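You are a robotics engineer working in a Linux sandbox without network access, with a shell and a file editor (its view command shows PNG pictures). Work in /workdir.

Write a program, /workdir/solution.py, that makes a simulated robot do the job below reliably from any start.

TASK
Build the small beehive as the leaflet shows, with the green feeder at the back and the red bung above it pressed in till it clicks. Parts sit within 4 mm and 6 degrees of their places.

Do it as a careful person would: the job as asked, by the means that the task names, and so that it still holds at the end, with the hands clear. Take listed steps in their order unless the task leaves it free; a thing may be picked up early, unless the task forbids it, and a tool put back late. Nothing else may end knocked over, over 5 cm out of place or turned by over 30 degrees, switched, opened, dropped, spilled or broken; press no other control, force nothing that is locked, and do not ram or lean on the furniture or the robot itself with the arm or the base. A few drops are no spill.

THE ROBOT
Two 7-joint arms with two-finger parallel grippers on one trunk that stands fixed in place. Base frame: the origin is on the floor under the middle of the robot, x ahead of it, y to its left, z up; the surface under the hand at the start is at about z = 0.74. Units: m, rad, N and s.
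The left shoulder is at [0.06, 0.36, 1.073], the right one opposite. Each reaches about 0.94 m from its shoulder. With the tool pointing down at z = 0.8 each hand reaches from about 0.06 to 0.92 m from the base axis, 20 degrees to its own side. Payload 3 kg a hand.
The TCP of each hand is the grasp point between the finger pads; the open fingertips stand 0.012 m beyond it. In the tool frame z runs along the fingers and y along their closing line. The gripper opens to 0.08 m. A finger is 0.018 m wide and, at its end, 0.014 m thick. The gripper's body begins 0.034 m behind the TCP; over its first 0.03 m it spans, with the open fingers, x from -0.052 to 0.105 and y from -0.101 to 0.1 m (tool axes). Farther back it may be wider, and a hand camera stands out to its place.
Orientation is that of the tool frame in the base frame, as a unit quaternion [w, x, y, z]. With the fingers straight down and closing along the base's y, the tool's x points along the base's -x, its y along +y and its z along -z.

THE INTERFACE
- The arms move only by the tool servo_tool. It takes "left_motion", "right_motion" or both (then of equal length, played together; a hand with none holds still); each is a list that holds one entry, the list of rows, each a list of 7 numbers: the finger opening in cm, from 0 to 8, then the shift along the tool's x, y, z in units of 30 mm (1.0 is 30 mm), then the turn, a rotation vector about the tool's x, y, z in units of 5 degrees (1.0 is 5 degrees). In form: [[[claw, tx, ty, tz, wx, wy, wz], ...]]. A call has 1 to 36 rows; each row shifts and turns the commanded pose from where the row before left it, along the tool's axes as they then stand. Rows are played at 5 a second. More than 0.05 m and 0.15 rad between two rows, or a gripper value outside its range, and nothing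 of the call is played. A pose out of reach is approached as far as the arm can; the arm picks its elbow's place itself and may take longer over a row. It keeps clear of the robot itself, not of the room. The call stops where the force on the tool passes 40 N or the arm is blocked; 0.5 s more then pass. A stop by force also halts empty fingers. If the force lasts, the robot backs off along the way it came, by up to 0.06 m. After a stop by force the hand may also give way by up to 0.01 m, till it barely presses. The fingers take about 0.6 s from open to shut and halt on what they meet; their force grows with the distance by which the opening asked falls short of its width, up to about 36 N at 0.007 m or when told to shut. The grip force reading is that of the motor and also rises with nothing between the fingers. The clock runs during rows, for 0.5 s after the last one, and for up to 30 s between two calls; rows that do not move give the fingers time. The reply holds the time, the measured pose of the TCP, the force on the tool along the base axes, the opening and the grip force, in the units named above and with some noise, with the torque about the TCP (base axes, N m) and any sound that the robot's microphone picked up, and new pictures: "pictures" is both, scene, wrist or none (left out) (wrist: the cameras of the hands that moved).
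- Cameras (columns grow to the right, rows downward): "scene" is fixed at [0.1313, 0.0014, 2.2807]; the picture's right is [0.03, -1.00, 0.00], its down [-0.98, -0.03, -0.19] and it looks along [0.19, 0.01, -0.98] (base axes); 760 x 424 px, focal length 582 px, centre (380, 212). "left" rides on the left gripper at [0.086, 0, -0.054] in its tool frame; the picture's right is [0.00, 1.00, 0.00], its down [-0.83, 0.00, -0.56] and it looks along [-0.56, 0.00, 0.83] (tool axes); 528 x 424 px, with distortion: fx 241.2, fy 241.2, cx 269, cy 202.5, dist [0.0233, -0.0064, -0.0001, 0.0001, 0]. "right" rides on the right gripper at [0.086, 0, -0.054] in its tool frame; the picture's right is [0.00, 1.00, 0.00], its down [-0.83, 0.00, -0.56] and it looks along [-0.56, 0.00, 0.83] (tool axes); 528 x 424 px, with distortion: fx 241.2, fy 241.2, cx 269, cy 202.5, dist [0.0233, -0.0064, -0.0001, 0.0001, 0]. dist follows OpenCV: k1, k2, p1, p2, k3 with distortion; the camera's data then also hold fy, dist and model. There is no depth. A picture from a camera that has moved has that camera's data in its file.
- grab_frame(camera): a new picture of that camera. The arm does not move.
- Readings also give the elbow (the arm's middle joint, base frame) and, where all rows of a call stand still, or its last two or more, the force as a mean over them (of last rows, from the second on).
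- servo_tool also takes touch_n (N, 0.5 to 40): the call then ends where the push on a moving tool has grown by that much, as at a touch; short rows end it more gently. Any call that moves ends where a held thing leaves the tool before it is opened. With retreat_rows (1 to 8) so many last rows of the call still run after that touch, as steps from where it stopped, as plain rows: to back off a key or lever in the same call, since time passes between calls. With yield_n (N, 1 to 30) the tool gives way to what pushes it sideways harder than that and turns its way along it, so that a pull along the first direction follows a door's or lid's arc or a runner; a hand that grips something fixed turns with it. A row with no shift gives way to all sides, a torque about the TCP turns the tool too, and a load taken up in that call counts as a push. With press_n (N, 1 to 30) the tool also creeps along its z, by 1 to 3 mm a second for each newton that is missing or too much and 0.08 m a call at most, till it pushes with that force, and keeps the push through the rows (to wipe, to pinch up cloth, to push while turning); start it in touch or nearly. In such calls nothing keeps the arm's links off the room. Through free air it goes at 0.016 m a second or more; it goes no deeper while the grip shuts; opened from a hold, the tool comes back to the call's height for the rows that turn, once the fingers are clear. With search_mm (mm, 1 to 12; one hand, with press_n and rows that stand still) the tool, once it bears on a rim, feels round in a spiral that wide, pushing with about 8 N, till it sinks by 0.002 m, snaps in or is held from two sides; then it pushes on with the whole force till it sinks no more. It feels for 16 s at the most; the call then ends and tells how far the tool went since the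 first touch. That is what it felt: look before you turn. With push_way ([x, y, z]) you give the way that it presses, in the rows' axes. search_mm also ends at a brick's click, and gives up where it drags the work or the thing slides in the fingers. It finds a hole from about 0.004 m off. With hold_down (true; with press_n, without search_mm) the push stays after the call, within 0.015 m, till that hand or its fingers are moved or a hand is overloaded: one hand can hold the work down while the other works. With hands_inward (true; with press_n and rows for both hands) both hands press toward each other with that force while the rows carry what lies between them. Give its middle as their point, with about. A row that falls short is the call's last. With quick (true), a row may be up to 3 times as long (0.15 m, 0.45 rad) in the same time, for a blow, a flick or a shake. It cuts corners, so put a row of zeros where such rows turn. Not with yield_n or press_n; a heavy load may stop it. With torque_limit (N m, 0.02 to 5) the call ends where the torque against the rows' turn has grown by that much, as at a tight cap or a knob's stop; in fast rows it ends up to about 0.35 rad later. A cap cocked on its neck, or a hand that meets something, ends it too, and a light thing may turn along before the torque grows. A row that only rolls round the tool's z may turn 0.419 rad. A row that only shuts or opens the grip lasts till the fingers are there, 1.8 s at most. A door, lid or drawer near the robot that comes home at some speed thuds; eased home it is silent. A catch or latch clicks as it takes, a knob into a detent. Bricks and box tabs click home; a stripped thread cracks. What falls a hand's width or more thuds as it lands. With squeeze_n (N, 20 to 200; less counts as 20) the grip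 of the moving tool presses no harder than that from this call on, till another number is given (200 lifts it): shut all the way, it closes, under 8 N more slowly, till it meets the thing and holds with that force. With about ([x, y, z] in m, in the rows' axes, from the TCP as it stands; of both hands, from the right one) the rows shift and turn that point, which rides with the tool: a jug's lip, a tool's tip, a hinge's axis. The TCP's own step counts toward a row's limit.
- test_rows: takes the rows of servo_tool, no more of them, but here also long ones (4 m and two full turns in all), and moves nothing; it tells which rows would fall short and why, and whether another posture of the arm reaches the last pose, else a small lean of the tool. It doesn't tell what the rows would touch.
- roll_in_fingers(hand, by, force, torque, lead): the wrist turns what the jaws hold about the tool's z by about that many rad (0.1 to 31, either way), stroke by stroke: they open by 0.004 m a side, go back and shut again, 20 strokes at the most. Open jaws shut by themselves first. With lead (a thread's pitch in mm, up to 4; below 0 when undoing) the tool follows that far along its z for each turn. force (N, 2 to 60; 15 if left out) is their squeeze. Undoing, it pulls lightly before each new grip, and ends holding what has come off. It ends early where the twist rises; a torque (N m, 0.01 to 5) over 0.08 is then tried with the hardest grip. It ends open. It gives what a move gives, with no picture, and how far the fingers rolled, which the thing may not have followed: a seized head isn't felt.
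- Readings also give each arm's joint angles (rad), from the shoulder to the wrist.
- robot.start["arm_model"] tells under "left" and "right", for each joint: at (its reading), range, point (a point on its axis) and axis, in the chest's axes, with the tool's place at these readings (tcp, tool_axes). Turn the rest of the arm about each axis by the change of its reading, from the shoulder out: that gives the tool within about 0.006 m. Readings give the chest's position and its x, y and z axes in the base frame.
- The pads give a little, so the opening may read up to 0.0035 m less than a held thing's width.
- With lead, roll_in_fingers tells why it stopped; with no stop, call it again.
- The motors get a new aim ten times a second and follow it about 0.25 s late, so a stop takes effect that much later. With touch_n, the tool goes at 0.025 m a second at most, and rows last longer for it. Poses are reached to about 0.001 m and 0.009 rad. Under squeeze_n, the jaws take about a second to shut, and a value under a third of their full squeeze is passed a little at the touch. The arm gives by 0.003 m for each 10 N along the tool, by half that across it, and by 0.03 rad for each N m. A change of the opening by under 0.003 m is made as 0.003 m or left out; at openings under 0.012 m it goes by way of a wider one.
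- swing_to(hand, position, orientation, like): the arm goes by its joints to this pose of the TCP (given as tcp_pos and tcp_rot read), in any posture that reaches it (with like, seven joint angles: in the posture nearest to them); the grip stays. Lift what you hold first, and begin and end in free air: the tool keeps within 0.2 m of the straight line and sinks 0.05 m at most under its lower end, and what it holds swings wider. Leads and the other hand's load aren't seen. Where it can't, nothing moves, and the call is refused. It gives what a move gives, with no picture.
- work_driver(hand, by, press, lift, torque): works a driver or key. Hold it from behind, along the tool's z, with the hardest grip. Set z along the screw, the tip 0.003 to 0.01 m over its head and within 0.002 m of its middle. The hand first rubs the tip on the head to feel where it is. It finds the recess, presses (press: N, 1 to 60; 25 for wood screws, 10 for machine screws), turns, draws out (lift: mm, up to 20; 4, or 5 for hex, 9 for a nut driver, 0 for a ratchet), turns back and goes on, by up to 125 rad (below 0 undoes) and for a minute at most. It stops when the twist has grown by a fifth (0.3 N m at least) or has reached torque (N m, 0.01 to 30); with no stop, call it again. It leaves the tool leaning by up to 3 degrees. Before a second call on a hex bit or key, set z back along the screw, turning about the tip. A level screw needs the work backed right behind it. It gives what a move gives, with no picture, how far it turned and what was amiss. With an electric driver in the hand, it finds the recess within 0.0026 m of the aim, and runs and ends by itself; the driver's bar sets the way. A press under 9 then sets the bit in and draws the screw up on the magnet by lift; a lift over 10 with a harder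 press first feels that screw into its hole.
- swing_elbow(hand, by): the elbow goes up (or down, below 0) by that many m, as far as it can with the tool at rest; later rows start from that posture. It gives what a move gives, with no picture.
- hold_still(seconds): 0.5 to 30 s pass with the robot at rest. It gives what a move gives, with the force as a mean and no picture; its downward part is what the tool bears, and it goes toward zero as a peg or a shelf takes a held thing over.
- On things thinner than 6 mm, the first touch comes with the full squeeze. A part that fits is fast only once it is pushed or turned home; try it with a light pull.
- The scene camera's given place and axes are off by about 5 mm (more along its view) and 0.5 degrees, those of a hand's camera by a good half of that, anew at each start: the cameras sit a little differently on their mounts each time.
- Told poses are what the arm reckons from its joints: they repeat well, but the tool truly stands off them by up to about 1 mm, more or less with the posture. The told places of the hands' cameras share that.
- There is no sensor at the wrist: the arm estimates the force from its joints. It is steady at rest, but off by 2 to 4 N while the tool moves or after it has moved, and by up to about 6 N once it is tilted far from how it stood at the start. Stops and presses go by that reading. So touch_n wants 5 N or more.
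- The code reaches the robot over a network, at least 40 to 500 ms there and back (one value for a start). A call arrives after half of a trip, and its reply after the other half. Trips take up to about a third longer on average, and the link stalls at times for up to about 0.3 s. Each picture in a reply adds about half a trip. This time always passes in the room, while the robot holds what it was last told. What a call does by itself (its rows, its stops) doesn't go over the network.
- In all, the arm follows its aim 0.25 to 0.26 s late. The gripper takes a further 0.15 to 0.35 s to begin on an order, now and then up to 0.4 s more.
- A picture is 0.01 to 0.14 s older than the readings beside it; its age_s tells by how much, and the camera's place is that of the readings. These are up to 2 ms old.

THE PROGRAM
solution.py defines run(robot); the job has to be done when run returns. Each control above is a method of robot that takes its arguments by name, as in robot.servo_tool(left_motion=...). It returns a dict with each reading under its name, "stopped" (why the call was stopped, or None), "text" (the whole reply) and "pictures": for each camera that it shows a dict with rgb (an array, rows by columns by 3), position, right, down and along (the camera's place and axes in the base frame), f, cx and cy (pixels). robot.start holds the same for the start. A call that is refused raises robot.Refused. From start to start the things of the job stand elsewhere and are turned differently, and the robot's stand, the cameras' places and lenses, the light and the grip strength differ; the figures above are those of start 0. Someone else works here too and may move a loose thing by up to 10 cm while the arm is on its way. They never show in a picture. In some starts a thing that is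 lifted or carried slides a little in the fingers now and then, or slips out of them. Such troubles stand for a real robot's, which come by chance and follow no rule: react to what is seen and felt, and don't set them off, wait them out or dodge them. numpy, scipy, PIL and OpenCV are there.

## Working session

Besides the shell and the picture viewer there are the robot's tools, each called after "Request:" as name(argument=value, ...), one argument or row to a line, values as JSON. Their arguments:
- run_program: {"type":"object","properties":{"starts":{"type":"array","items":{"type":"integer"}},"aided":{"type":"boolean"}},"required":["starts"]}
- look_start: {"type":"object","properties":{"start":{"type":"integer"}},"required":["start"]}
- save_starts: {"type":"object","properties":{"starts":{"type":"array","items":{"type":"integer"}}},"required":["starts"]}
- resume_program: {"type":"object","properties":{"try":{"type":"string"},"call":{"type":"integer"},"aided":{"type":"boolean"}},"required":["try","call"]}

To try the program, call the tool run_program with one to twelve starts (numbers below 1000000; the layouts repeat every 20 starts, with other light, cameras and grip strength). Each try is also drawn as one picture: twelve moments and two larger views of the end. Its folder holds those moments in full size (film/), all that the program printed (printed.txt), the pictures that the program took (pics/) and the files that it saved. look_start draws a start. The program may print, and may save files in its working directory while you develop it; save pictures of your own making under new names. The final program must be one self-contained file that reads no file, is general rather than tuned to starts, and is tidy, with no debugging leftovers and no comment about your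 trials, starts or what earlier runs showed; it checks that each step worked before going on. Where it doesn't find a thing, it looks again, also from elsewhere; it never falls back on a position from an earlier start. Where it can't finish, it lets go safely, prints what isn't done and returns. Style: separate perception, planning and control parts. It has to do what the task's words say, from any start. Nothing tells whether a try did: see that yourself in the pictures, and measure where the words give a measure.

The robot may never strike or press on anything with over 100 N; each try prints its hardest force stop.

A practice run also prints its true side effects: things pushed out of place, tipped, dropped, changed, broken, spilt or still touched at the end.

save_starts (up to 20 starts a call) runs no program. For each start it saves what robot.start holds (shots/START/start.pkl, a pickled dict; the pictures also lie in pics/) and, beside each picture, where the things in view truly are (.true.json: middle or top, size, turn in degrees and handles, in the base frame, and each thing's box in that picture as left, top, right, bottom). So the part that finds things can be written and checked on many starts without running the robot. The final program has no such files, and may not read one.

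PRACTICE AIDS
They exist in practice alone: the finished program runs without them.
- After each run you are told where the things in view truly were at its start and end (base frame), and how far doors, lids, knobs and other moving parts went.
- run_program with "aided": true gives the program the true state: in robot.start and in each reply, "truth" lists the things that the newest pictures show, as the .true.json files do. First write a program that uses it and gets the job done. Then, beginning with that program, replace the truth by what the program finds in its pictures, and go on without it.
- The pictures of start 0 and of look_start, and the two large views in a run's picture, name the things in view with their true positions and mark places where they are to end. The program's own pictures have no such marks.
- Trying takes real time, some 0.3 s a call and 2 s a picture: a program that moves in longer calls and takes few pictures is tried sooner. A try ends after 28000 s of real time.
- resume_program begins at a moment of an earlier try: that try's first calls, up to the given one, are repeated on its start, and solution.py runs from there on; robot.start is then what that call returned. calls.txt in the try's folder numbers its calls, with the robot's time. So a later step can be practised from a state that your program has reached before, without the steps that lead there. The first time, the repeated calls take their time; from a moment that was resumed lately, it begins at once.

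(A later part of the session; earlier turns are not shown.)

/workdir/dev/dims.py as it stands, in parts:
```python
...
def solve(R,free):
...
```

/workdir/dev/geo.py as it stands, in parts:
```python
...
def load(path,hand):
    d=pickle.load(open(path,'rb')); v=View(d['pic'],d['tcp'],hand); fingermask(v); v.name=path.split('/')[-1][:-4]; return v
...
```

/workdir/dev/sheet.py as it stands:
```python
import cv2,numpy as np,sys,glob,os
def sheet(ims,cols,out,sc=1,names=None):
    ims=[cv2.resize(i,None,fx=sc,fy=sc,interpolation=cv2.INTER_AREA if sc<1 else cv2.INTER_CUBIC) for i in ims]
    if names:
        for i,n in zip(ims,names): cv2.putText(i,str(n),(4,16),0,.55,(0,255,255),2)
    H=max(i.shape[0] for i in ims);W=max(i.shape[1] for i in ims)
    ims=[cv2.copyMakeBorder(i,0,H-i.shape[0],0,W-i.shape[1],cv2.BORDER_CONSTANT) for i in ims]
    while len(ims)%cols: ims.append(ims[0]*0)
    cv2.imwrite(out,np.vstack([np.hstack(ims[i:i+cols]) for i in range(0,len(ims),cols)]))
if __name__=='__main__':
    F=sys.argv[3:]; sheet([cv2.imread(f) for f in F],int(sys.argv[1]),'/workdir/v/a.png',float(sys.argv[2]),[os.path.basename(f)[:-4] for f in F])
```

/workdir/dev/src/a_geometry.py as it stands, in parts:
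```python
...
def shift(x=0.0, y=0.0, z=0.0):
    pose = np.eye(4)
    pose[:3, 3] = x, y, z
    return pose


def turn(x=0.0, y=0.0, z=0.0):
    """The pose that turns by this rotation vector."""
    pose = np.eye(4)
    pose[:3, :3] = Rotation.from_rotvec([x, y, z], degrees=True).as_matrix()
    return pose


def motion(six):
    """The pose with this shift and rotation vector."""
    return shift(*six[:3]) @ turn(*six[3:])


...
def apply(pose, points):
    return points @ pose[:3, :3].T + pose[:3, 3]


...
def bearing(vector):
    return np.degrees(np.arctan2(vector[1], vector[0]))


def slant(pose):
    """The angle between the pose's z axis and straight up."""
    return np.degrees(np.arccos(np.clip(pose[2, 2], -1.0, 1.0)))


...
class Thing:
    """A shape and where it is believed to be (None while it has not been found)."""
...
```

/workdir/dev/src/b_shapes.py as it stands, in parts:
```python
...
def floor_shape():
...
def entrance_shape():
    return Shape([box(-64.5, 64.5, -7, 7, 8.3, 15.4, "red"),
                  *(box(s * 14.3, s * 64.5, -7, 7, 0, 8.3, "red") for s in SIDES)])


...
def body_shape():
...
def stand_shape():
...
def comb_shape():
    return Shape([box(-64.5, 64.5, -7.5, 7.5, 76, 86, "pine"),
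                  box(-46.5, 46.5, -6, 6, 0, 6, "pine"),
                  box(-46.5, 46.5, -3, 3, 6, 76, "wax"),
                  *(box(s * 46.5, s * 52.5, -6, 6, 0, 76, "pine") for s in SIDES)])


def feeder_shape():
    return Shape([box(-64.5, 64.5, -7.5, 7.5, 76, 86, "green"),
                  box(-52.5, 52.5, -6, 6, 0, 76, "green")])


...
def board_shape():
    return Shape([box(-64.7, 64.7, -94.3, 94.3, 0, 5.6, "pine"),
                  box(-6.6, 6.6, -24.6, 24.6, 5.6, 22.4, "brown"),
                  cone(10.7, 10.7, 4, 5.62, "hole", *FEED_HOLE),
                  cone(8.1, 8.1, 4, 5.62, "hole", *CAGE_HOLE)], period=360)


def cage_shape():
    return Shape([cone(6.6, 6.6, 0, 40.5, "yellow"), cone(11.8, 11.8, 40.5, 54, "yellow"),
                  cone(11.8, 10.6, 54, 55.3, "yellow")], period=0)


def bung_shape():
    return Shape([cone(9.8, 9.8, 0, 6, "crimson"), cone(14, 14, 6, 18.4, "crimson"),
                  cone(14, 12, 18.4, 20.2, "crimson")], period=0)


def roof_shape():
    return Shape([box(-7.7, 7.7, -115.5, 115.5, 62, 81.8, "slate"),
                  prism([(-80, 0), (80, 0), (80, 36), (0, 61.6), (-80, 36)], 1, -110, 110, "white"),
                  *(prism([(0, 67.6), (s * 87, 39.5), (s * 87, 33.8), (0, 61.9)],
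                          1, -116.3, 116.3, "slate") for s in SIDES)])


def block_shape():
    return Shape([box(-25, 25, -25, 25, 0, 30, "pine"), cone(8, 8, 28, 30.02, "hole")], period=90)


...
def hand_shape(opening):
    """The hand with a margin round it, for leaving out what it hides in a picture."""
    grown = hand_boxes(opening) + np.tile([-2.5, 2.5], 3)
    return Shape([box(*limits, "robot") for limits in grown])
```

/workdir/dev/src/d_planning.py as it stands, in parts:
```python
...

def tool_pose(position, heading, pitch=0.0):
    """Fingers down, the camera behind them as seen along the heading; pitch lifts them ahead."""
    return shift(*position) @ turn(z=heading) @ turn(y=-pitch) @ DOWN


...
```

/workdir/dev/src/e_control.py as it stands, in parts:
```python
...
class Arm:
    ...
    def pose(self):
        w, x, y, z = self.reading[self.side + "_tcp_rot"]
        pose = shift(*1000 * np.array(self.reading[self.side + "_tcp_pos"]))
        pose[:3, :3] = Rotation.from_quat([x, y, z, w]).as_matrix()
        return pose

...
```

Request:
run_program(
  starts=[2,4,5,6,7,11,13,14,15,18],
  aided=true,
)

```text
start 2: the program ran to its end; ended at 52 s after 28 calls; force stops 0; side effects: none; picture: runs/012_start2/film.png
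truly, at the start (base frame, m): hive floor middle [0.602, 0.15, 0.767], turned -92.0 degrees; entrance block middle [0.661, 0.477, 0.748], turned -97.0 degrees; hive body middle [0.881, 0.271, 0.796], turned -101.0 degrees; comb frame middle [0.496, 0.416, 0.793], turned 0.0 degrees; comb frame middle [0.496, 0.382, 0.793], turned 0.0 degrees; comb frame middle [0.496, 0.314, 0.793], turned 0.0 degrees; comb frame middle [0.496, 0.28, 0.793], turned 0.0 degrees; frame feeder middle [0.496, 0.348, 0.793], turned 0.0 degrees; crown board middle [0.451, -0.054, 0.751], turned -3.0 degrees; queen cage middle [0.686, -0.292, 0.767], turned 160.0 degrees; hive roof middle [0.673, -0.07, 0.782], turned -1.0 degrees; feed bung middle [0.441, -0.196, 0.75], turned 116.0 degrees; frame stand middle [0.496, 0.348, 0.789], turned 0.0 degrees; cage block middle [0.52, -0.225, 0.755], turned -90.0 degrees
truly, at the end (base frame, m): hive floor middle [0.602, 0.15, 0.767], turned -92.0 degrees; entrance block middle [0.661, 0.477, 0.748], turned -97.0 degrees; hive body middle [0.881, 0.271, 0.796], turned -101.0 degrees; comb frame middle [0.496, 0.416, 0.793], turned 0.0 degrees; comb frame middle [0.496, 0.382, 0.793], turned 0.0 degrees; comb frame middle [0.496, 0.314, 0.793], turned 0.0 degrees; comb frame middle [0.496, 0.28, 0.793], turned 0.0 degrees; frame feeder middle [0.496, 0.348, 0.793], turned 0.0 degrees; crown board middle [0.451, -0.054, 0.751], turned -3.0 degrees; queen cage middle [0.686, -0.292, 0.767], turned 160.0 degrees; hive roof middle [0.673, -0.07, 0.782], turned -1.0 degrees; feed bung middle [0.441, -0.196, 0.75], turned 116.0 degrees; frame stand middle [0.496, 0.348, 0.789], turned 0.0 degrees; cage block middle [0.52, -0.225, 0.755], turned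 -90.0 degrees

start 4: the program ran to its end; ended at 53 s after 28 calls; force stops 0; side effects: none; picture: runs/012_start4/film.png
truly, at the start (base frame, m): hive floor middle [0.437, 0.038, 0.767], turned -88.0 degrees; entrance block middle [0.388, 0.414, 0.748], turned 14.0 degrees; hive body middle [0.712, 0.213, 0.796], turned -121.0 degrees; comb frame middle [0.38, 0.324, 0.793], turned -20.0 degrees; comb frame middle [0.368, 0.292, 0.793], turned -20.0 degrees; comb frame middle [0.345, 0.228, 0.793], turned -20.0 degrees; comb frame middle [0.334, 0.196, 0.793], turned -20.0 degrees; frame feeder middle [0.357, 0.26, 0.793], turned -20.0 degrees; crown board middle [0.322, -0.165, 0.751], turned 0.0 degrees; queen cage middle [0.293, -0.35, 0.767], turned 104.0 degrees; hive roof middle [0.532, -0.222, 0.782], turned 20.0 degrees; feed bung middle [0.313, -0.401, 0.75], turned 158.0 degrees; frame stand middle [0.357, 0.26, 0.789], turned -20.0 degrees; leaflet middle [0.804, -0.164, 0.873], turned -91.0 degrees; cage block middle [0.37, -0.325, 0.755], turned -90.0 degrees
truly, at the end (base frame, m): hive floor middle [0.437, 0.038, 0.767], turned -88.0 degrees; entrance block middle [0.388, 0.414, 0.748], turned 14.0 degrees; hive body middle [0.712, 0.213, 0.796], turned -121.0 degrees; comb frame middle [0.38, 0.324, 0.793], turned -20.0 degrees; comb frame middle [0.368, 0.292, 0.793], turned -20.0 degrees; comb frame middle [0.345, 0.228, 0.793], turned -20.0 degrees; comb frame middle [0.334, 0.196, 0.793], turned -20.0 degrees; frame feeder middle [0.357, 0.26, 0.793], turned -20.0 degrees; crown board middle [0.322, -0.165, 0.751], turned 0.0 degrees; queen cage middle [0.293, -0.35, 0.767], turned 104.0 degrees; hive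 roof middle [0.532, -0.222, 0.782], turned 20.0 degrees; feed bung middle [0.313, -0.401, 0.75], turned 158.0 degrees; cage block middle [0.37, -0.325, 0.755], turned -90.0 degrees; frame stand middle [0.357, 0.26, 0.789], turned -20.0 degrees

start 5: the program ran to its end; ended at 63 s after 28 calls; force stops 0; side effects: none; picture: runs/012_start5/film.png
truly, at the start (base frame, m): hive floor middle [0.6, 0.148, 0.767], turned -82.0 degrees; entrance block middle [0.55, 0.617, 0.748], turned 102.0 degrees; hive body middle [0.775, 0.364, 0.796], turned 106.0 degrees; comb frame middle [0.478, 0.423, 0.793], turned -6.0 degrees; comb frame middle [0.475, 0.389, 0.793], turned -6.0 degrees; comb frame middle [0.468, 0.321, 0.793], turned -6.0 degrees; comb frame middle [0.464, 0.287, 0.793], turned -6.0 degrees; frame feeder middle [0.471, 0.355, 0.793], turned -6.0 degrees; crown board middle [0.507, -0.066, 0.751], turned 5.0 degrees; queen cage middle [0.563, -0.306, 0.767], turned 146.0 degrees; hive roof middle [0.695, -0.099, 0.782], turned 2.0 degrees; feed bung middle [0.397, -0.216, 0.75], turned -94.0 degrees; frame stand middle [0.471, 0.355, 0.789], turned -6.0 degrees; cage block middle [0.52, -0.225, 0.755], turned -90.0 degrees
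truly, at the end (base frame, m): hive floor middle [0.6, 0.148, 0.767], turned -82.0 degrees; entrance block middle [0.55, 0.617, 0.748], turned 102.0 degrees; hive body middle [0.775, 0.364, 0.796], turned 106.0 degrees; comb frame middle [0.478, 0.423, 0.793], turned -6.0 degrees; comb frame middle [0.475, 0.389, 0.793], turned -6.0 degrees; comb frame middle [0.468, 0.321, 0.793], turned -6.0 degrees; comb frame middle [0.464, 0.287, 0.793], turned -6.0 degrees; frame feeder middle [0.471, 0.355, 0.793], turned -6.0 degrees; crown board middle [0.507, -0.066, 0.751], turned 5.0 degrees; queen cage middle [0.563, -0.306, 0.767], turned 146.0 degrees; hive roof middle [0.695, -0.099, 0.782], turned 2.0 degrees; feed bung middle [0.397, -0.216, 0.75], turned -94.0 degrees; frame stand middle [0.471, 0.355, 0.789], turned -6.0 degrees; cage block middle [0.52, -0.225, 0.755], turned -90.0 degrees

start 6: the program ran to its end; ended at 59 s after 28 calls; force stops 0; side effects: none; picture: runs/012_start6/film.png
truly, at the start (base frame, m): hive floor middle [0.539, 0.033, 0.767], turned -92.0 degrees; entrance block middle [0.659, 0.435, 0.748], turned 154.0 degrees; hive body middle [0.804, 0.201, 0.796], turned 24.0 degrees; comb frame middle [0.511, 0.378, 0.793], turned -2.0 degrees; comb frame middle [0.51, 0.344, 0.793], turned -2.0 degrees; comb frame middle [0.508, 0.276, 0.793], turned -2.0 degrees; comb frame middle [0.507, 0.242, 0.793], turned -2.0 degrees; frame feeder middle [0.509, 0.31, 0.793], turned -2.0 degrees; crown board middle [0.477, -0.185, 0.751], turned -3.0 degrees; queen cage middle [0.375, -0.313, 0.767], turned -65.0 degrees; hive roof middle [0.695, -0.243, 0.782], turned -176.0 degrees; feed bung middle [0.449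, -0.361, 0.75], turned 67.0 degrees; frame stand middle [0.509, 0.31, 0.789], turned -2.0 degrees; cage block middle [0.52, -0.325, 0.755], turned -90.0 degrees; leaflet middle [0.957, -0.231, 0.873], turned -89.0 degrees
truly, at the end (base frame, m): hive floor middle [0.539, 0.033, 0.767], turned -92.0 degrees; entrance block middle [0.659, 0.435, 0.748], turned 154.0 degrees; hive body middle [0.804, 0.201, 0.796], turned 24.0 degrees; comb frame middle [0.511, 0.378, 0.793], turned -2.0 degrees; comb frame middle [0.51, 0.344, 0.793], turned -2.0 degrees; comb frame middle [0.508, 0.276, 0.793], turned -2.0 degrees; comb frame middle [0.507, 0.242, 0.793], turned -2.0 degrees; frame feeder middle [0.509, 0.31, 0.793], turned -2.0 degrees; crown board middle [0.477, -0.185, 0.751], turned -3.0 degrees; queen cage middle [0.375, -0.313, 0.767], turned -65.0 degrees; hive roof middle [0.695, -0.243, 0.782], turned -176.0 degrees; feed bung middle [0.449, -0.361, 0.75], turned 67.0 degrees; frame stand middle [0.509, 0.31, 0.789], turned -2.0 degrees; cage block middle [0.52, -0.325, 0.755], turned -90.0 degrees

start 7: the program ran to its end; ended at 66 s after 28 calls; force stops 0; side effects: none; picture: runs/012_start7/film.png
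truly, at the start (base frame, m): hive floor middle [0.537, -0.002, 0.767], turned -87.0 degrees; entrance block middle [0.439, 0.398, 0.748], turned -96.0 degrees; hive body middle [0.795, 0.126, 0.796], turned 158.0 degrees; comb frame middle [0.408, 0.269, 0.793], turned -2.0 degrees; comb frame middle [0.407, 0.235, 0.793], turned -2.0 degrees; comb frame middle [0.405, 0.167, 0.793], turned -2.0 degrees; comb frame middle [0.404, 0.133, 0.793], turned -2.0 degrees; frame feeder middle [0.406, 0.201, 0.793], turned -2.0 degrees; crown board middle [0.411, -0.233, 0.751], turned 2.0 degrees; queen cage middle [0.519, -0.445, 0.767], turned -27.0 degrees; hive roof middle [0.611, -0.279, 0.782], turned -4.0 degrees; feed bung middle [0.446, -0.447, 0.75], turned 163.0 degrees; cage block middle [0.47, -0.375, 0.755], turned -90.0 degrees; frame stand middle [0.406, 0.201, 0.789], turned -2.0 degrees; leaflet middle [0.871, -0.348, 0.873], turned -80.0 degrees
truly, at the end (base frame, m): hive floor middle [0.537, -0.002, 0.767], turned -87.0 degrees; entrance block middle [0.439, 0.398, 0.748], turned -96.0 degrees; hive body middle [0.795, 0.126, 0.796], turned 158.0 degrees; comb frame middle [0.408, 0.269, 0.793], turned -2.0 degrees; comb frame middle [0.407, 0.235, 0.793], turned -2.0 degrees; comb frame middle [0.405, 0.167, 0.793], turned -2.0 degrees; comb frame middle [0.404, 0.133, 0.793], turned -2.0 degrees; frame feeder middle [0.406, 0.201, 0.793], turned -2.0 degrees; crown board middle [0.411, -0.233, 0.751], turned 2.0 degrees; queen cage middle [0.519, -0.445, 0.767], turned -27.0 degrees; hive roof middle [0.611, -0.279, 0.782], turned -4.0 degrees; feed bung middle [0.446, -0.447, 0.75], turned 163.0 degrees; cage block middle [0.47, -0.375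, 0.755], turned -90.0 degrees; frame stand middle [0.406, 0.201, 0.789], turned -2.0 degrees

start 11: the program ran to its end; ended at 53 s after 28 calls; force stops 0; side effects: none; picture: runs/012_start11/film.png
truly, at the start (base frame, m): hive floor middle [0.48, 0.1, 0.767], turned -97.0 degrees; entrance block middle [0.471, 0.446, 0.748], turned 169.0 degrees; hive body middle [0.623, 0.293, 0.796], turned 94.0 degrees; comb frame middle [0.367, 0.381, 0.793], turned 4.0 degrees; comb frame middle [0.369, 0.347, 0.793], turned 4.0 degrees; comb frame middle [0.374, 0.28, 0.793], turned 4.0 degrees; comb frame middle [0.376, 0.246, 0.793], turned 4.0 degrees; frame feeder middle [0.371, 0.314, 0.793], turned 4.0 degrees; crown board middle [0.353, -0.125, 0.751], turned 4.0 degrees; queen cage middle [0.284, 0.048, 0.767], turned 0.0 degrees; hive roof middle [0.55, -0.151, 0.782], turned -1.0 degrees; feed bung middle [0.358, -0.336, 0.75], turned 111.0 degrees; leaflet middle [0.79, -0.138, 0.873], turned -80.0 degrees; frame stand middle [0.371, 0.314, 0.789], turned 4.0 degrees; cage block middle [0.42, -0.275, 0.755], turned -90.0 degrees
truly, at the end (base frame, m): hive floor middle [0.48, 0.1, 0.767], turned -97.0 degrees; entrance block middle [0.471, 0.446, 0.748], turned 169.0 degrees; hive body middle [0.623, 0.293, 0.796], turned 94.0 degrees; comb frame middle [0.367, 0.381, 0.793], turned 4.0 degrees; comb frame middle [0.369, 0.347, 0.793], turned 4.0 degrees; comb frame middle [0.374, 0.28, 0.793], turned 4.0 degrees; comb frame middle [0.376, 0.246, 0.793], turned 4.0 degrees; frame feeder middle [0.371, 0.314, 0.793], turned 4.0 degrees; crown board middle [0.353, -0.125, 0.751], turned 4.0 degrees; queen cage middle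 [0.284, 0.048, 0.767], turned 0.0 degrees; hive roof middle [0.55, -0.151, 0.782], turned -1.0 degrees; feed bung middle [0.358, -0.336, 0.75], turned 111.0 degrees; frame stand middle [0.371, 0.314, 0.789], turned 4.0 degrees; cage block middle [0.42, -0.275, 0.755], turned -90.0 degrees

start 13: the program ran to its end; ended at 59 s after 28 calls; force stops 0; side effects: none; picture: runs/012_start13/film.png
truly, at the start (base frame, m): hive floor middle [0.644, 0.206, 0.767], turned -90.0 degrees; entrance block middle [0.447, 0.565, 0.748], turned -5.0 degrees; hive body middle [0.723, 0.468, 0.796], turned -150.0 degrees; comb frame middle [0.493, 0.492, 0.793], turned -15.0 degrees; comb frame middle [0.484, 0.459, 0.793], turned -15.0 degrees; comb frame middle [0.465, 0.394, 0.793], turned -15.0 degrees; comb frame middle [0.456, 0.361, 0.793], turned -15.0 degrees; frame feeder middle [0.475, 0.426, 0.793], turned -15.0 degrees; crown board middle [0.465, 0.008, 0.751], turned 8.0 degrees; queen cage middle [0.66, -0.207, 0.767], turned 39.0 degrees; hive roof middle [0.667, -0.02, 0.782], turned 3.0 degrees; feed bung middle [0.437, -0.173, 0.75], turned -104.0 degrees; frame stand middle [0.475, 0.426, 0.789], turned -15.0 degrees; cage block middle [0.52, -0.175, 0.755], turned -90.0 degrees; leaflet middle [0.925, -0.141, 0.873], turned -92.0 degrees
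truly, at the end (base frame, m): hive floor middle [0.644, 0.206, 0.767], turned -90.0 degrees; entrance block middle [0.447, 0.565, 0.748], turned -5.0 degrees; hive body middle [0.723, 0.468, 0.796], turned -150.0 degrees; comb frame middle [0.493, 0.492, 0.793], turned -15.0 degrees; comb frame middle [0.484, 0.459, 0.793], turned -15.0 degrees; comb frame middle [0.465, 0.394, 0.793], turned -15.0 degrees; comb frame middle [0.456, 0.361, 0.793], turned -15.0 degrees; frame feeder middle [0.475, 0.426, 0.793], turned -15.0 degrees; crown board middle [0.465, 0.008, 0.751], turned 8.0 degrees; queen cage middle [0.66, -0.207, 0.767], turned 39.0 degrees; hive roof middle [0.667, -0.02, 0.782], turned 3.0 degrees; feed bung middle [0.437, -0.173, 0.75], turned -104.0 degrees; frame stand middle [0.475, 0.426, 0.789], turned -15.0 degrees

start 14: the program ran to its end; ended at 60 s after 28 calls; force stops 0; side effects: none; picture: runs/012_start14/film.png
truly, at the start (base frame, m): hive floor middle [0.541, 0.19, 0.767], turned -95.0 degrees; entrance block middle [0.737, 0.608, 0.748], turned 16.0 degrees; hive body middle [0.637, 0.41, 0.796], turned 5.0 degrees; comb frame middle [0.454, 0.463, 0.793], turned 0.0 degrees; comb frame middle [0.454, 0.429, 0.793], turned 0.0 degrees; comb frame middle [0.455, 0.361, 0.793], turned 0.0 degrees; comb frame middle [0.455, 0.327, 0.793], turned 0.0 degrees; frame feeder middle [0.455, 0.395, 0.793], turned 0.0 degrees; crown board middle [0.472, -0.015, 0.751], turned 0.0 degrees; queen cage middle [0.554, -0.188, 0.767], turned -8.0 degrees; hive roof middle [0.716, -0.117, 0.782], turned -2.0 degrees; feed bung middle [0.456, -0.198, 0.75], turned 166.0 degrees; frame stand middle [0.455,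 0.395, 0.789], turned 0.0 degrees; cage block middle [0.55, -0.226, 0.755], turned -75.0 degrees; leaflet middle [0.949, -0.05, 0.873], turned -87.0 degrees
truly, at the end (base frame, m): hive floor middle [0.541, 0.19, 0.767], turned -95.0 degrees; entrance block middle [0.737, 0.608, 0.748], turned 16.0 degrees; hive body middle [0.637, 0.41, 0.796], turned 5.0 degrees; comb frame middle [0.454, 0.463, 0.793], turned 0.0 degrees; comb frame middle [0.454, 0.429, 0.793], turned 0.0 degrees; comb frame middle [0.455, 0.361, 0.793], turned 0.0 degrees; comb frame middle [0.455, 0.327, 0.793], turned 0.0 degrees; frame feeder middle [0.455, 0.395, 0.793], turned 0.0 degrees; crown board middle [0.472, -0.015, 0.751], turned 0.0 degrees; queen cage middle [0.554, -0.188, 0.767], turned -8.0 degrees; hive roof middle [0.716, -0.117, 0.782], turned -2.0 degrees; feed bung middle [0.456, -0.198, 0.75], turned 166.0 degrees; frame stand middle [0.455, 0.395, 0.789], turned 0.0 degrees; cage block middle [0.55, -0.226, 0.755], turned -75.0 degrees

start 15: the program ran to its end; ended at 62 s after 28 calls; force stops 0; side effects: none; picture: runs/012_start15/film.png
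truly, at the start (base frame, m): hive floor middle [0.63, 0.005, 0.767], turned 82.0 degrees; entrance block middle [0.536, 0.379, 0.748], turned 8.0 degrees; hive body middle [0.665, 0.22, 0.796], turned 0.0 degrees; comb frame middle [0.455, 0.292, 0.793], turned 6.0 degrees; comb frame middle [0.459, 0.258, 0.793], turned 6.0 degrees; comb frame middle [0.466, 0.191, 0.793], turned 6.0 degrees; comb frame middle [0.47, 0.157, 0.793], turned 6.0 degrees; frame feeder middle [0.462, 0.225, 0.793], turned 6.0 degrees; crown board middle [0.464, -0.223, 0.751], turned -2.0 degrees; queen cage middle [0.459, 0.039, 0.767], turned 141.0 degrees; hive roof middle [0.654, -0.264, 0.782], turned 3.0 degrees; feed bung middle [0.45, -0.424, 0.75], turned -128.0 degrees; frame stand middle [0.462, 0.225, 0.789], turned 6.0 degrees; cage block middle [0.52, -0.375, 0.755], turned -90.0 degrees; leaflet middle [0.923, -0.236, 0.873], turned -98.0 degrees
truly, at the end (base frame, m): hive floor middle [0.63, 0.005, 0.767], turned 82.0 degrees; entrance block middle [0.536, 0.379, 0.748], turned 8.0 degrees; hive body middle [0.665, 0.22, 0.796], turned 0.0 degrees; comb frame middle [0.455, 0.292, 0.793], turned 6.0 degrees; comb frame middle [0.459, 0.258, 0.793], turned 6.0 degrees; comb frame middle [0.466, 0.191, 0.793], turned 6.0 degrees; comb frame middle [0.47, 0.157, 0.793], turned 6.0 degrees; frame feeder middle [0.462, 0.225, 0.793], turned 6.0 degrees; crown board middle [0.464, -0.223, 0.751], turned -2.0 degrees; queen cage middle [0.459, 0.039, 0.767], turned 141.0 degrees; hive roof middle [0.654, -0.264, 0.782], turned 3.0 degrees; feed bung middle [0.45, -0.424, 0.75], turned -128.0 degrees; cage block middle [0.52, -0.375, 0.755], turned -90.0 degrees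; frame stand middle [0.462, 0.225, 0.789], turned 6.0 degrees

start 18: the program ran to its end; ended at 54 s after 28 calls; force stops 0; side effects: none; picture: runs/012_start18/film.png
truly, at the start (base frame, m): hive floor middle [0.683, 0.057, 0.767], turned 91.0 degrees; entrance block middle [0.533, 0.491, 0.748], turned 134.0 degrees; hive body middle [0.761, 0.313, 0.796], turned -177.0 degrees; comb frame middle [0.517, 0.346, 0.793], turned 7.0 degrees; comb frame middle [0.522, 0.312, 0.793], turned 7.0 degrees; comb frame middle [0.53, 0.245, 0.793], turned 7.0 degrees; comb frame middle [0.535, 0.211, 0.793], turned 7.0 degrees; frame feeder middle [0.526, 0.279, 0.793], turned 7.0 degrees; crown board middle [0.551, -0.177, 0.751], turned 0.0 degrees; queen cage middle [0.64, -0.431, 0.767], turned 4.0 degrees; hive roof middle [0.756, -0.309, 0.782], turned 92.0 degrees; feed bung middle [0.498, -0.362, 0.75], turned -94.0 degrees; frame stand middle [0.526, 0.279, 0.789], turned 7.0 degrees; cage block middle [0.57, -0.325, 0.755], turned -90.0 degrees; leaflet middle [1.005, -0.213, 0.873], turned -87.0 degrees
truly, at the end (base frame, m): hive floor middle [0.683, 0.057, 0.767], turned 91.0 degrees; entrance block middle [0.533, 0.491, 0.748], turned 134.0 degrees; hive body middle [0.761, 0.313, 0.796], turned -177.0 degrees; comb frame middle [0.517, 0.346, 0.793], turned 7.0 degrees; comb frame middle [0.522, 0.312, 0.793], turned 7.0 degrees; comb frame middle [0.53, 0.245, 0.793], turned 7.0 degrees; comb frame middle [0.535, 0.211, 0.793], turned 7.0 degrees; frame feeder middle [0.526, 0.279, 0.793], turned 7.0 degrees; crown board middle [0.551, -0.177, 0.751], turned 0.0 degrees; queen cage middle [0.64, -0.431, 0.767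], turned 4.0 degrees; hive roof middle [0.756, -0.309, 0.782], turned 92.0 degrees; feed bung middle [0.498, -0.362, 0.75], turned -94.0 degrees; frame stand middle [0.526, 0.279, 0.789], turned 7.0 degrees; cage block middle [0.57, -0.325, 0.755], turned -90.0 degrees
```

```bash
cd /workdir; cat > dev/src/c_perception.py <<'E'


# ==========================================================================================
# Perception
# ==========================================================================================

# Red, green and blue of an upward face of each material, the table's being 1.
COLOURS = {"table": (1.00, 1.00, 1.00), "white": (0.95, 0.95, 0.95), "hole": (0.60, 0.56, 0.50),
           "blue": (0.58, 0.73, 0.95), "pine": (1.18, 1.02, 0.81), "brown": (0.73, 0.49, 0.32),
           "red": (1.06, 0.52, 0.36), "crimson": (1.00, 0.42, 0.43), "green": (0.22, 0.44, 0.28),
           "slate": (0.36, 0.46, 0.44), "yellow": (1.23, 1.06, 0.25), "wax": (1.00, 0.75, 0.25),
           "robot": (np.nan,) * 3}
# Mixes of red, green and blue in which hue counts for more than brightness, as shadows come and go.
OPPONENT = np.array([[1, -1, 0], [0, -0.7, 0.7], [0.17, 0.17, 0.17]], np.float32)


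class Camera:
    """What is learnt about a hand's camera: how it sits on its mount, how it sees the table."""

    def __init__(self):
        self.mount = np.eye(4)
        self.white = None

    def balance(self, views):
        """Takes the table's colour from the greyish pixels of pictures that mostly show it."""
        pixels = np.vstack([view.raw[40:260:4, 100:430:4].reshape(-1, 3) for view in views])
        pixels = pixels[pixels.max(axis=1) < 1.35 * pixels.min(axis=1)]
        brightness = pixels.sum(axis=1)
        self.white = np.median(pixels[brightness >= np.percentile(brightness, 35)], axis=0)

    def colour(self, material, shade=1.0):
        return np.minimum(np.multiply(COLOURS[material], shade), 253 / self.white)


class View:
    """One picture, freed of distortion, with the camera's pose and the hands at that moment."""

    def __init__(self, picture, camera, hands):
        self.camera, self.hands = camera, hands
        self.told = shift(*1000 * np.array(picture["position"]))
        axes = np.array([picture["right"], picture["down"], picture["along"]]).T
        self.told[:3, :3] = Rotation.from_matrix(axes).as_matrix()
        self.pose = self.told @ camera.mount
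        self.lens = np.array([[picture["f"], 0, picture["cx"]],
                              [0, picture.get("fy", picture["f"]), picture["cy"]], [0, 0, 1]])
        self.size = picture["rgb"].shape[1::-1]
        maps = cv2.initUndistortRectifyMap(self.lens, np.array(picture.get("dist", [0.0] * 5)),
                                           None, self.lens, self.size, cv2.CV_32FC1)
        smooth = cv2.GaussianBlur(picture["rgb"].astype(np.float32), (0, 0), 0.7)
        self.raw = cv2.remap(smooth, *maps, cv2.INTER_CUBIC, borderMode=cv2.BORDER_REPLICATE)
        self._likeness = {}

    def project(self, points):
        """The pixels and depths of points."""
        seen = apply(inv(self.pose), points) @ self.lens.T
        return seen[:, :2] / np.maximum(seen[:, 2:], 1e-3), seen[:, 2]

    def cast(self, things, pixels):
        rays = np.c_[pixels, np.ones(len(pixels))] @ inv(self.lens).T @ self.pose[:3, :3].T
        return cast([*self.hands, *things], self.pose[:3, 3], rays)

    def expected(self, things, pixels):
        """The colours that these pixels should have (NaN on the robot)."""
        _, material, upward = self.cast(things, pixels)
        shade = 0.55 + 0.45 * np.clip(upward, 0, 1)
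        colours = np.empty((len(pixels), 3))
        for name in set(material):
            colours[material == name] = self.camera.colour(name, shade[material == name, None])
        return colours @ OPPONENT.T

    @cached_property
    def opponent(self):
        return (self.raw / self.camera.white).astype(np.float32) @ OPPONENT.T

    @cached_property
    def unhidden(self):
        """1 where no hand is in the way."""
        columns, rows = np.meshgrid(*(np.arange(1.5, side, 4) for side in self.size))
        free = np.isinf(self.cast([], np.c_[columns.ravel(), rows.ravel()])[0])
        return cv2.resize(free.reshape(rows.shape).astype(np.float32), self.size)

    def likeness(self, material):
        """How much each pixel looks like an upward face of the material, from 0 to 1."""
        if material not in self._likeness:
            seen = np.log(np.maximum(self.raw, 0) / self.camera.white + 0.04)
            wanted = np.log(self.camera.colour(material) + 0.04)
            hue, wanted_hue = seen[..., ::2] - seen[..., 1:2], wanted[::2] - wanted[1]
            depth = norm(wanted_hue)
            along = hue @ wanted_hue / depth
            across = hue @ (wanted_hue[::-1] * (1, -1)) / depth
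            misfit = ((across / (0.03 + 0.1 * depth)) ** 2
                      + (np.log(np.maximum(along / depth, 0.01)) / 0.4) ** 2
                      + ((seen.mean(axis=2) - wanted.mean()) / 0.4) ** 2)
            self._likeness[material] = (np.exp(-misfit / 2) * self.unhidden).astype(np.float32)
        return self._likeness[material]


def top_templates(group, cell):
    """The group from above about its first thing's middle, as {(material, height): kernel}.

    A kernel is positive on the material and negative in a band round it.
    """
    middle, fine = group[0].middle, 3
    half = int(max(norm(t.middle - middle) + t.shape.radius for t in group) / cell) + 4
    side = 2 * half + 1
    steps = (np.arange(side * fine) - (side * fine - 1) / 2) * cell / fine
    xs, ys = np.meshgrid(steps, steps)
    far = 1e5
    depth, material, _ = cast(group, middle + (0, 0, far),
                              np.c_[xs.ravel(), ys.ravel(), np.full(xs.size, -far)] / far)
    height = np.maximum(middle[2] + far - depth, 0).reshape(xs.shape).astype(np.float32)
    material = material.reshape(xs.shape)

    def grown(image, by):
        return cv2.dilate(image, cv2.getStructuringElement(
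            cv2.MORPH_ELLIPSE, (2 * int(by * fine / cell) + 1,) * 2))

    in_the_open = height > grown(height, 16) - 40
    names = [name for name in set(material[in_the_open]) - {"table", "hole"}
             if np.sum(in_the_open & (material == name)) * (cell / fine) ** 2 > 200]
    kernels = {}
    for name in names:
        inside = in_the_open & (material == name)
        spread = grown(height * inside, 9)
        band = (spread > 0) & (material != name)
        weights = (inside / inside.sum() - band / band.sum()) * fine ** 2 / len(names)
        levels = 6 * np.round(np.where(inside, height, spread) / 6)
        for level in np.unique(levels[inside]):
            kernels[name, level] = cv2.resize((weights * (levels == level)).astype(np.float32),
                                              (side, side), interpolation=cv2.INTER_AREA)
    return kernels


def layer(views, material, corner, cell, size):
    """A level map from the corner on: how much all views agree on the material being there."""
    total, weight = 0.0, 0.3
    grid = shift(*corner) @ np.diag([cell, cell, 1.0, 1.0])
    for view in views:
        to_picture = view.lens @ (inv(view.pose) @ grid)[:3, [0, 1, 3]]
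        ahead = np.add.outer(np.arange(size[1]) * to_picture[2, 1],
                             np.arange(size[0]) * to_picture[2, 0]) + to_picture[2, 2] > 0
        likeness, unhidden = (
            ahead * cv2.warpPerspective(image, to_picture, size,
                                        flags=cv2.INTER_LINEAR | cv2.WARP_INVERSE_MAP)
            for image in (view.likeness(material), view.unhidden))
        total, weight = total + likeness, weight + unhidden
    return (total / weight).astype(np.float32)


def search(group, views, area, count=3, cell=3.0):
    """The likeliest slides and turns of the group, with its middle in (x0, y0, x1, y1).

    Returns (score, motion) pairs, the best first.
    """
    kernels = top_templates(group, cell)
    side = len(next(iter(kernels.values())))
    corner = np.array(area[:2]) - side // 2 * cell
    size = tuple(int(extent / cell) + side for extent in np.subtract(area[2:], area[:2]))
    layers = {key: layer(views, key[0], (*corner, key[1]), cell, size) for key in kernels}
    period = group[0].shape.period if slant(group[0].pose) < 10 else 360
    angles = np.arange(0, max(period, 1), min(15, np.degrees(5 / (side * cell / 2))))
    best, best_angle = -np.inf, 0.0
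    for angle in angles:
        turning = cv2.getRotationMatrix2D((side // 2, side // 2), -angle, 1.0)
        score = sum(cv2.matchTemplate(layers[key], cv2.warpAffine(kernel, turning, (side, side)),
                                      cv2.TM_CCORR) for key, kernel in kernels.items())
        best_angle = np.where(score > best, angle, best_angle)
        best = np.maximum(score, best)
    found = []
    for _ in range(count):
        row, column = np.unravel_index(best.argmax(), best.shape)
        place = shift(area[0] + column * cell, area[1] + row * cell)
        found.append((best[row, column],
                      place @ turn(z=best_angle[row, column]) @ shift(*-group[0].middle[:2])))
        cv2.circle(best, (int(column), int(row)), int(20 / cell), -1.0, -1)
    return found


# Points on a thing's edges (in its own frame) that a view should show, the direction across the
# edge in the picture, and the step in colour that way.
Outline = namedtuple("Outline", "view thing points across step")


def outline(view, thing, scene):
    points, ways = thing.shape.edge_points
    pixels, depth = view.project(apply(thing.pose, points))
    along = view.project(apply(thing.pose, points + ways))[0] - pixels
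    length = norm(along, axis=1)
    thinned = np.arange(len(points)) * 0.618 % 1 < length
    keep = np.flatnonzero((depth > 20) & thinned & (length * depth > 0.25 * view.lens[0, 0])
                          & np.all((pixels > 9) & (pixels < np.subtract(view.size, 10)), axis=1))
    keep = keep[view.cast(scene, pixels[keep])[0] > depth[keep] - 0.7]
    across = along[keep, ::-1] * (-1, 1) / length[keep, None]
    beside = pixels[keep] + across * np.array([-1.6, -0.05, 0.05, 1.6])[:, None, None]
    colours = view.expected(scene, beside.reshape(-1, 2)).reshape(4, -1, 3)
    step, wide_step = colours[2] - colours[1], colours[3] - colours[0]
    clean = (norm(step, axis=1) > 0.09) & (norm(wide_step - step, axis=1) < 0.4 * norm(step, axis=1))
    return Outline(view, thing, points[keep[clean]], across[clean], step[clean])


def find_edges(line, reach):
    """For each point of the outline, the pixel of the matching edge within reach (or NaN)."""
    pixels, _ = line.view.project(apply(line.thing.pose, line.points))
    offsets = np.arange(-reach - 1, reach + 1.1, 0.5)
    profile = 0.0
    for aside in (-1.2, 0, 1.2):
        at = (pixels + aside * line.across[:, ::-1] * (1, -1))[:, None]
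        at = (at + line.across[:, None] * offsets[:, None]).astype(np.float32)
        profile = profile + cv2.remap(line.view.opponent, at, None, cv2.INTER_CUBIC,
                                      borderMode=cv2.BORDER_REPLICATE) / 3
    slope = profile[:, 2:] - profile[:, :-2]
    size = norm(line.step, axis=1, keepdims=True)
    rise = np.einsum("ijk,ik->ij", slope, line.step / size)
    before, here, after = rise[:, :-2], rise[:, 1:-1], rise[:, 2:]
    agreement = here / (norm(slope[:, 1:-1], axis=2) + 1e-9)
    peak = (here >= before) & (here > after) & (here > 0.006 + 0.045 * size) & (agreement > 0.5)
    offsets = offsets[2:-2]
    merit = (peak * np.sqrt(np.clip(here / size, 0, 0.3)) * agreement ** 2
             * np.exp(-(offsets / reach) ** 2))
    chosen = np.arange(len(pixels)), merit.argmax(axis=1)
    bend = np.minimum(before[chosen] - 2 * here[chosen] + after[chosen], -1e-9)
    distance = offsets[chosen[1]] + 0.25 * (before[chosen] - after[chosen]) / bend
    return pixels + line.across * np.where(merit[chosen] > 0, distance, np.nan)[:, None]


class Freedom:
    """Things or views that may move together, about their frames, by about so much."""

    def __init__(self, movers, frames, leeway):
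        self.frames = dict(zip(movers, frames))
        self.leeway = np.array(leeway, float)
        self.used = np.zeros(6)

    def move(self, step):
        self.used += step
        for mover, frame in self.frames.items():
            mover.pose = frame @ motion(step) @ inv(frame) @ mover.pose


def together(group, leeway, frame=None):
    return Freedom(group, [group[0].pose if frame is None else frame] * len(group), leeway)


def each_alike(views, mm, degrees):
    return Freedom(views, [view.pose for view in views], [mm] * 3 + [degrees] * 3)


def edge_equations(line, edges, freedoms):
    """How far the outline lies off the edges found, and how that changes with the freedoms."""
    view, seen = line.view, ~np.isnan(edges[:, 0])
    points, across = apply(line.thing.pose, line.points[seen]), line.across[seen]
    pixels, depth = view.project(points)
    gradient = np.c_[across, -np.sum(across * pixels, axis=1)] @ view.lens / depth[:, None]
    gradient = gradient @ view.pose[:3, :3].T
    slopes = np.zeros((len(points), len(freedoms), 6))
    for index, freedom in enumerate(freedoms):
        for mover, sign in ((line.thing, 1), (view, -1)):
            if mover in freedom.frames:
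                frame = freedom.frames[mover]
                local = gradient @ frame[:3, :3]
                slopes[:, index] += sign * np.c_[
                    local, np.radians(np.cross(apply(inv(frame), points), local))]
    return np.sum(across * (pixels - edges[seen]), axis=1), slopes.reshape(-1, 6 * len(freedoms))


def fit(things, views, scene, freedoms, reaches=(8, 4, 2.5)):
    """Uses the freedoms to lay the things' edges on those in the pictures."""
    stiffness = np.concatenate([freedom.leeway for freedom in freedoms]) ** -2
    for reach in reaches:
        lines = [line for view, thing in product(views, things)
                 if len((line := outline(view, thing, scene)).points)]
        for _ in range(2):
            edges = [find_edges(line, reach) for line in lines]
            for tolerance in (reach / 2, reach / 3, reach / 5):
                matrix = np.diag(stiffness)
                pull = stiffness * np.concatenate([freedom.used for freedom in freedoms])
                for line, found in zip(lines, edges):
                    miss, slopes = edge_equations(line, found, freedoms)
                    weighted = slopes.T / (1 + (miss / tolerance) ** 2) / (1 + (reach / 8) ** 2)
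                    matrix += weighted @ slopes
                    pull += weighted @ miss
                for freedom, step in zip(freedoms, np.linalg.solve(matrix, -pull).reshape(-1, 6)):
                    freedom.move(step)


def support(things, views, scene):
    """The share of the things' expected edges that the pictures show where they should be."""
    hits, expected = 0, 8
    for view, thing in product(views, things):
        line = outline(view, thing, scene)
        if len(line.points):
            pixels, depth = view.project(apply(thing.pose, line.points))
            miss = norm(find_edges(line, 3) - pixels, axis=1)
            hits += np.sum(miss < np.maximum(1.0, 0.6 * view.lens[0, 0] / depth))
            expected += len(miss)
    return hits / expected
E
cat > dev/load.py <<'E'
import sys,pickle,glob,time,os
sys.path.insert(0,'/workdir/dev')
_files=sorted(glob.glob('/workdir/dev/src/*.py'))
for _f in _files: exec(compile(open(_f).read(),_f,'exec'))
from sheet import sheet
np.set_printoptions(precision=2,suppress=True,linewidth=170)
def overlay(view,things,scene,sc=2):
    im=np.clip(255*(np.clip(view.raw[...,::-1]/view.camera.white.max()*.8,0,1))**0.8,0,255).astype(np.uint8); im=cv2.resize(im,None,fx=sc,fy=sc,interpolation=cv2.INTER_CUBIC)
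    for t in things:
        l=outline(view,t,scene)
        if not len(l.points): continue
        px,d=view.project(apply(t.pose,l.points)); m=norm(find_edges(l,3)-px,axis=1); ok=m<np.maximum(1,.6*241/d)
        for p,o in zip(px,ok): cv2.circle(im,tuple(((p+.5)*sc-.5).round().astype(int)),1,(0,255,0) if o else (255,0,255),-1)
    return im
E
cat > dev/t_survey.py <<'E'
from load import *
NAMES={'hive floor':floor_shape(),'hive body':body_shape(),'frame stand':stand_shape(),'hive roof':roof_shape(),'crown board':board_shape(),'entrance block':entrance_shape(),'cage block':block_shape(),'queen cage':cage_shape(),'feed bung':bung_shape()}
def go(path,show=False):
    log=pickle.load(open(path,'rb')); cams={'left':Camera(),'right':Camera()}
    views=[View(e['pic'],cams[e['side']],[Thing('h',hand_shape(round(w)),p) for w,p in e['hands']]) for e in log]
    for c in cams.values(): c.balance([v for v in views if v.camera is c])
    truth={t['name']:t for e in log for t in e['truth']}
    t0=time.time(); groups=[]; scene=[]; sc={}
    for n,s in NAMES.items():
        g=[Thing(n,s,shift(z=740))]
        if n=='frame stand': g+=[Thing('f',feeder_shape() if k==0 else comb_shape(),shift(0,34*k,750.2)) for k in range(-2,3)]
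        F=search(g,views,(200,-600,1000,750)); sc[n]=[round(float(f[0]),2) for f in F[:2]]
        for t in g: t.pose=F[0][1]@t.pose
        groups.append(g); scene+=g
    t1=time.time()
    def err(t):
        x=truth[t.name]; p=t.shape.period or 1e-9
        return np.r_[t.middle[:2]-1000*np.array(x['centre'][:2]),(bearing(t.pose[:2,0])-x['yaw']+p/2)%p-p/2]
    e0={g[0].name:err(g[0]) for g in groups}
    fr=[together(g,(20,20,.3,.1,.1,10)) for g in groups]+[together(scene,(.01,.01,3,.01,.01,.01),shift(550,0,740))]
    fr+=[each_alike([v for v in views if v.camera is c],3,.3) for c in cams.values()]+[each_alike([v],.3,.03) for v in views]
    fit(scene,views,scene,fr); t2=time.time()
    print(path,'white',[c.white.round() for c in cams.values()],'t %.0f %.0f'%(t1-t0,t2-t1),'z',fr[9].used[2].round(2),fr[10].used,fr[11].used)
    for g in groups:
        s=support(g,views,scene); extra=''
        if g[0].shape.period==360:
            t=g[0]; keep=t.pose; c=t.shape.middle; t.pose=keep@shift(*c)@turn(z=180)@shift(*-c); fit(g,views,scene,[together(g,(20,20,.3,.1,.1,10))],(3,)); extra='flipped %.2f'%support(g,views,scene); t.pose=keep
        print('  %-15s'%g[0].name,sc[g[0].name],e0[g[0].name].round(1),err(g[0]).round(1),'%.2f'%s,extra)
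    if show: sheet([overlay(views[i],scene,scene) for i in show],2,'/workdir/v/a.png')
if __name__=='__main__':
    go(sys.argv[1],[int(a) for a in sys.argv[2:]])
E
cd dev; python t_survey.py ../runs/011_start1/survey.pkl 1 3 9 10
```

```text
../runs/011_start1/survey.pkl white [array([212., 196., 173.], dtype=float32), array([169., 161., 142.], dtype=float32)] t 7 3 z -0.65 [ 0.65 -2.68 -2.06  0.    0.17 -0.1 ] [ 1.33  3.06 -1.41  0.33 -0.14 -0.14]
  hive floor      [0.6, 0.48] [-2.  -2.  -0.6] [ 0.2  0.  -0.4] 0.70 flipped 0.37
  hive body       [0.2, 0.11] [-1.  -3.  -0.6] [ 0.2 -0.2  0.1] 0.76 
  frame stand     [0.28, 0.21] [ 4. -3.  1.] [0.8 0.7 0.3] 0.68 
  hive roof       [0.74, 0.55] [0.  0.  0.9] [ 0.8 -0.1  0.2] 0.76 
  crown board     [0.53, 0.34] [ 1.  -2.   0.5] [-0.1  0.1 -0.2] 0.96 flipped 0.76
  entrance block  [0.61, 0.51] [ 3.  -3.  -0.7] [0.4 0.3 0. ] 0.93 
  cage block      [0.7, 0.25] [ 0. -1.  0.] [-0.1 -0.3 -0. ] 0.91 
  queen cage      [0.44, 0.08] [-1.  1.  0.] [-0.  -0.8  0. ] 0.84 
  feed bung       [0.44, 0.03] [2. 1. 0.] [-0.4 -0.2  0. ] 0.94 
```

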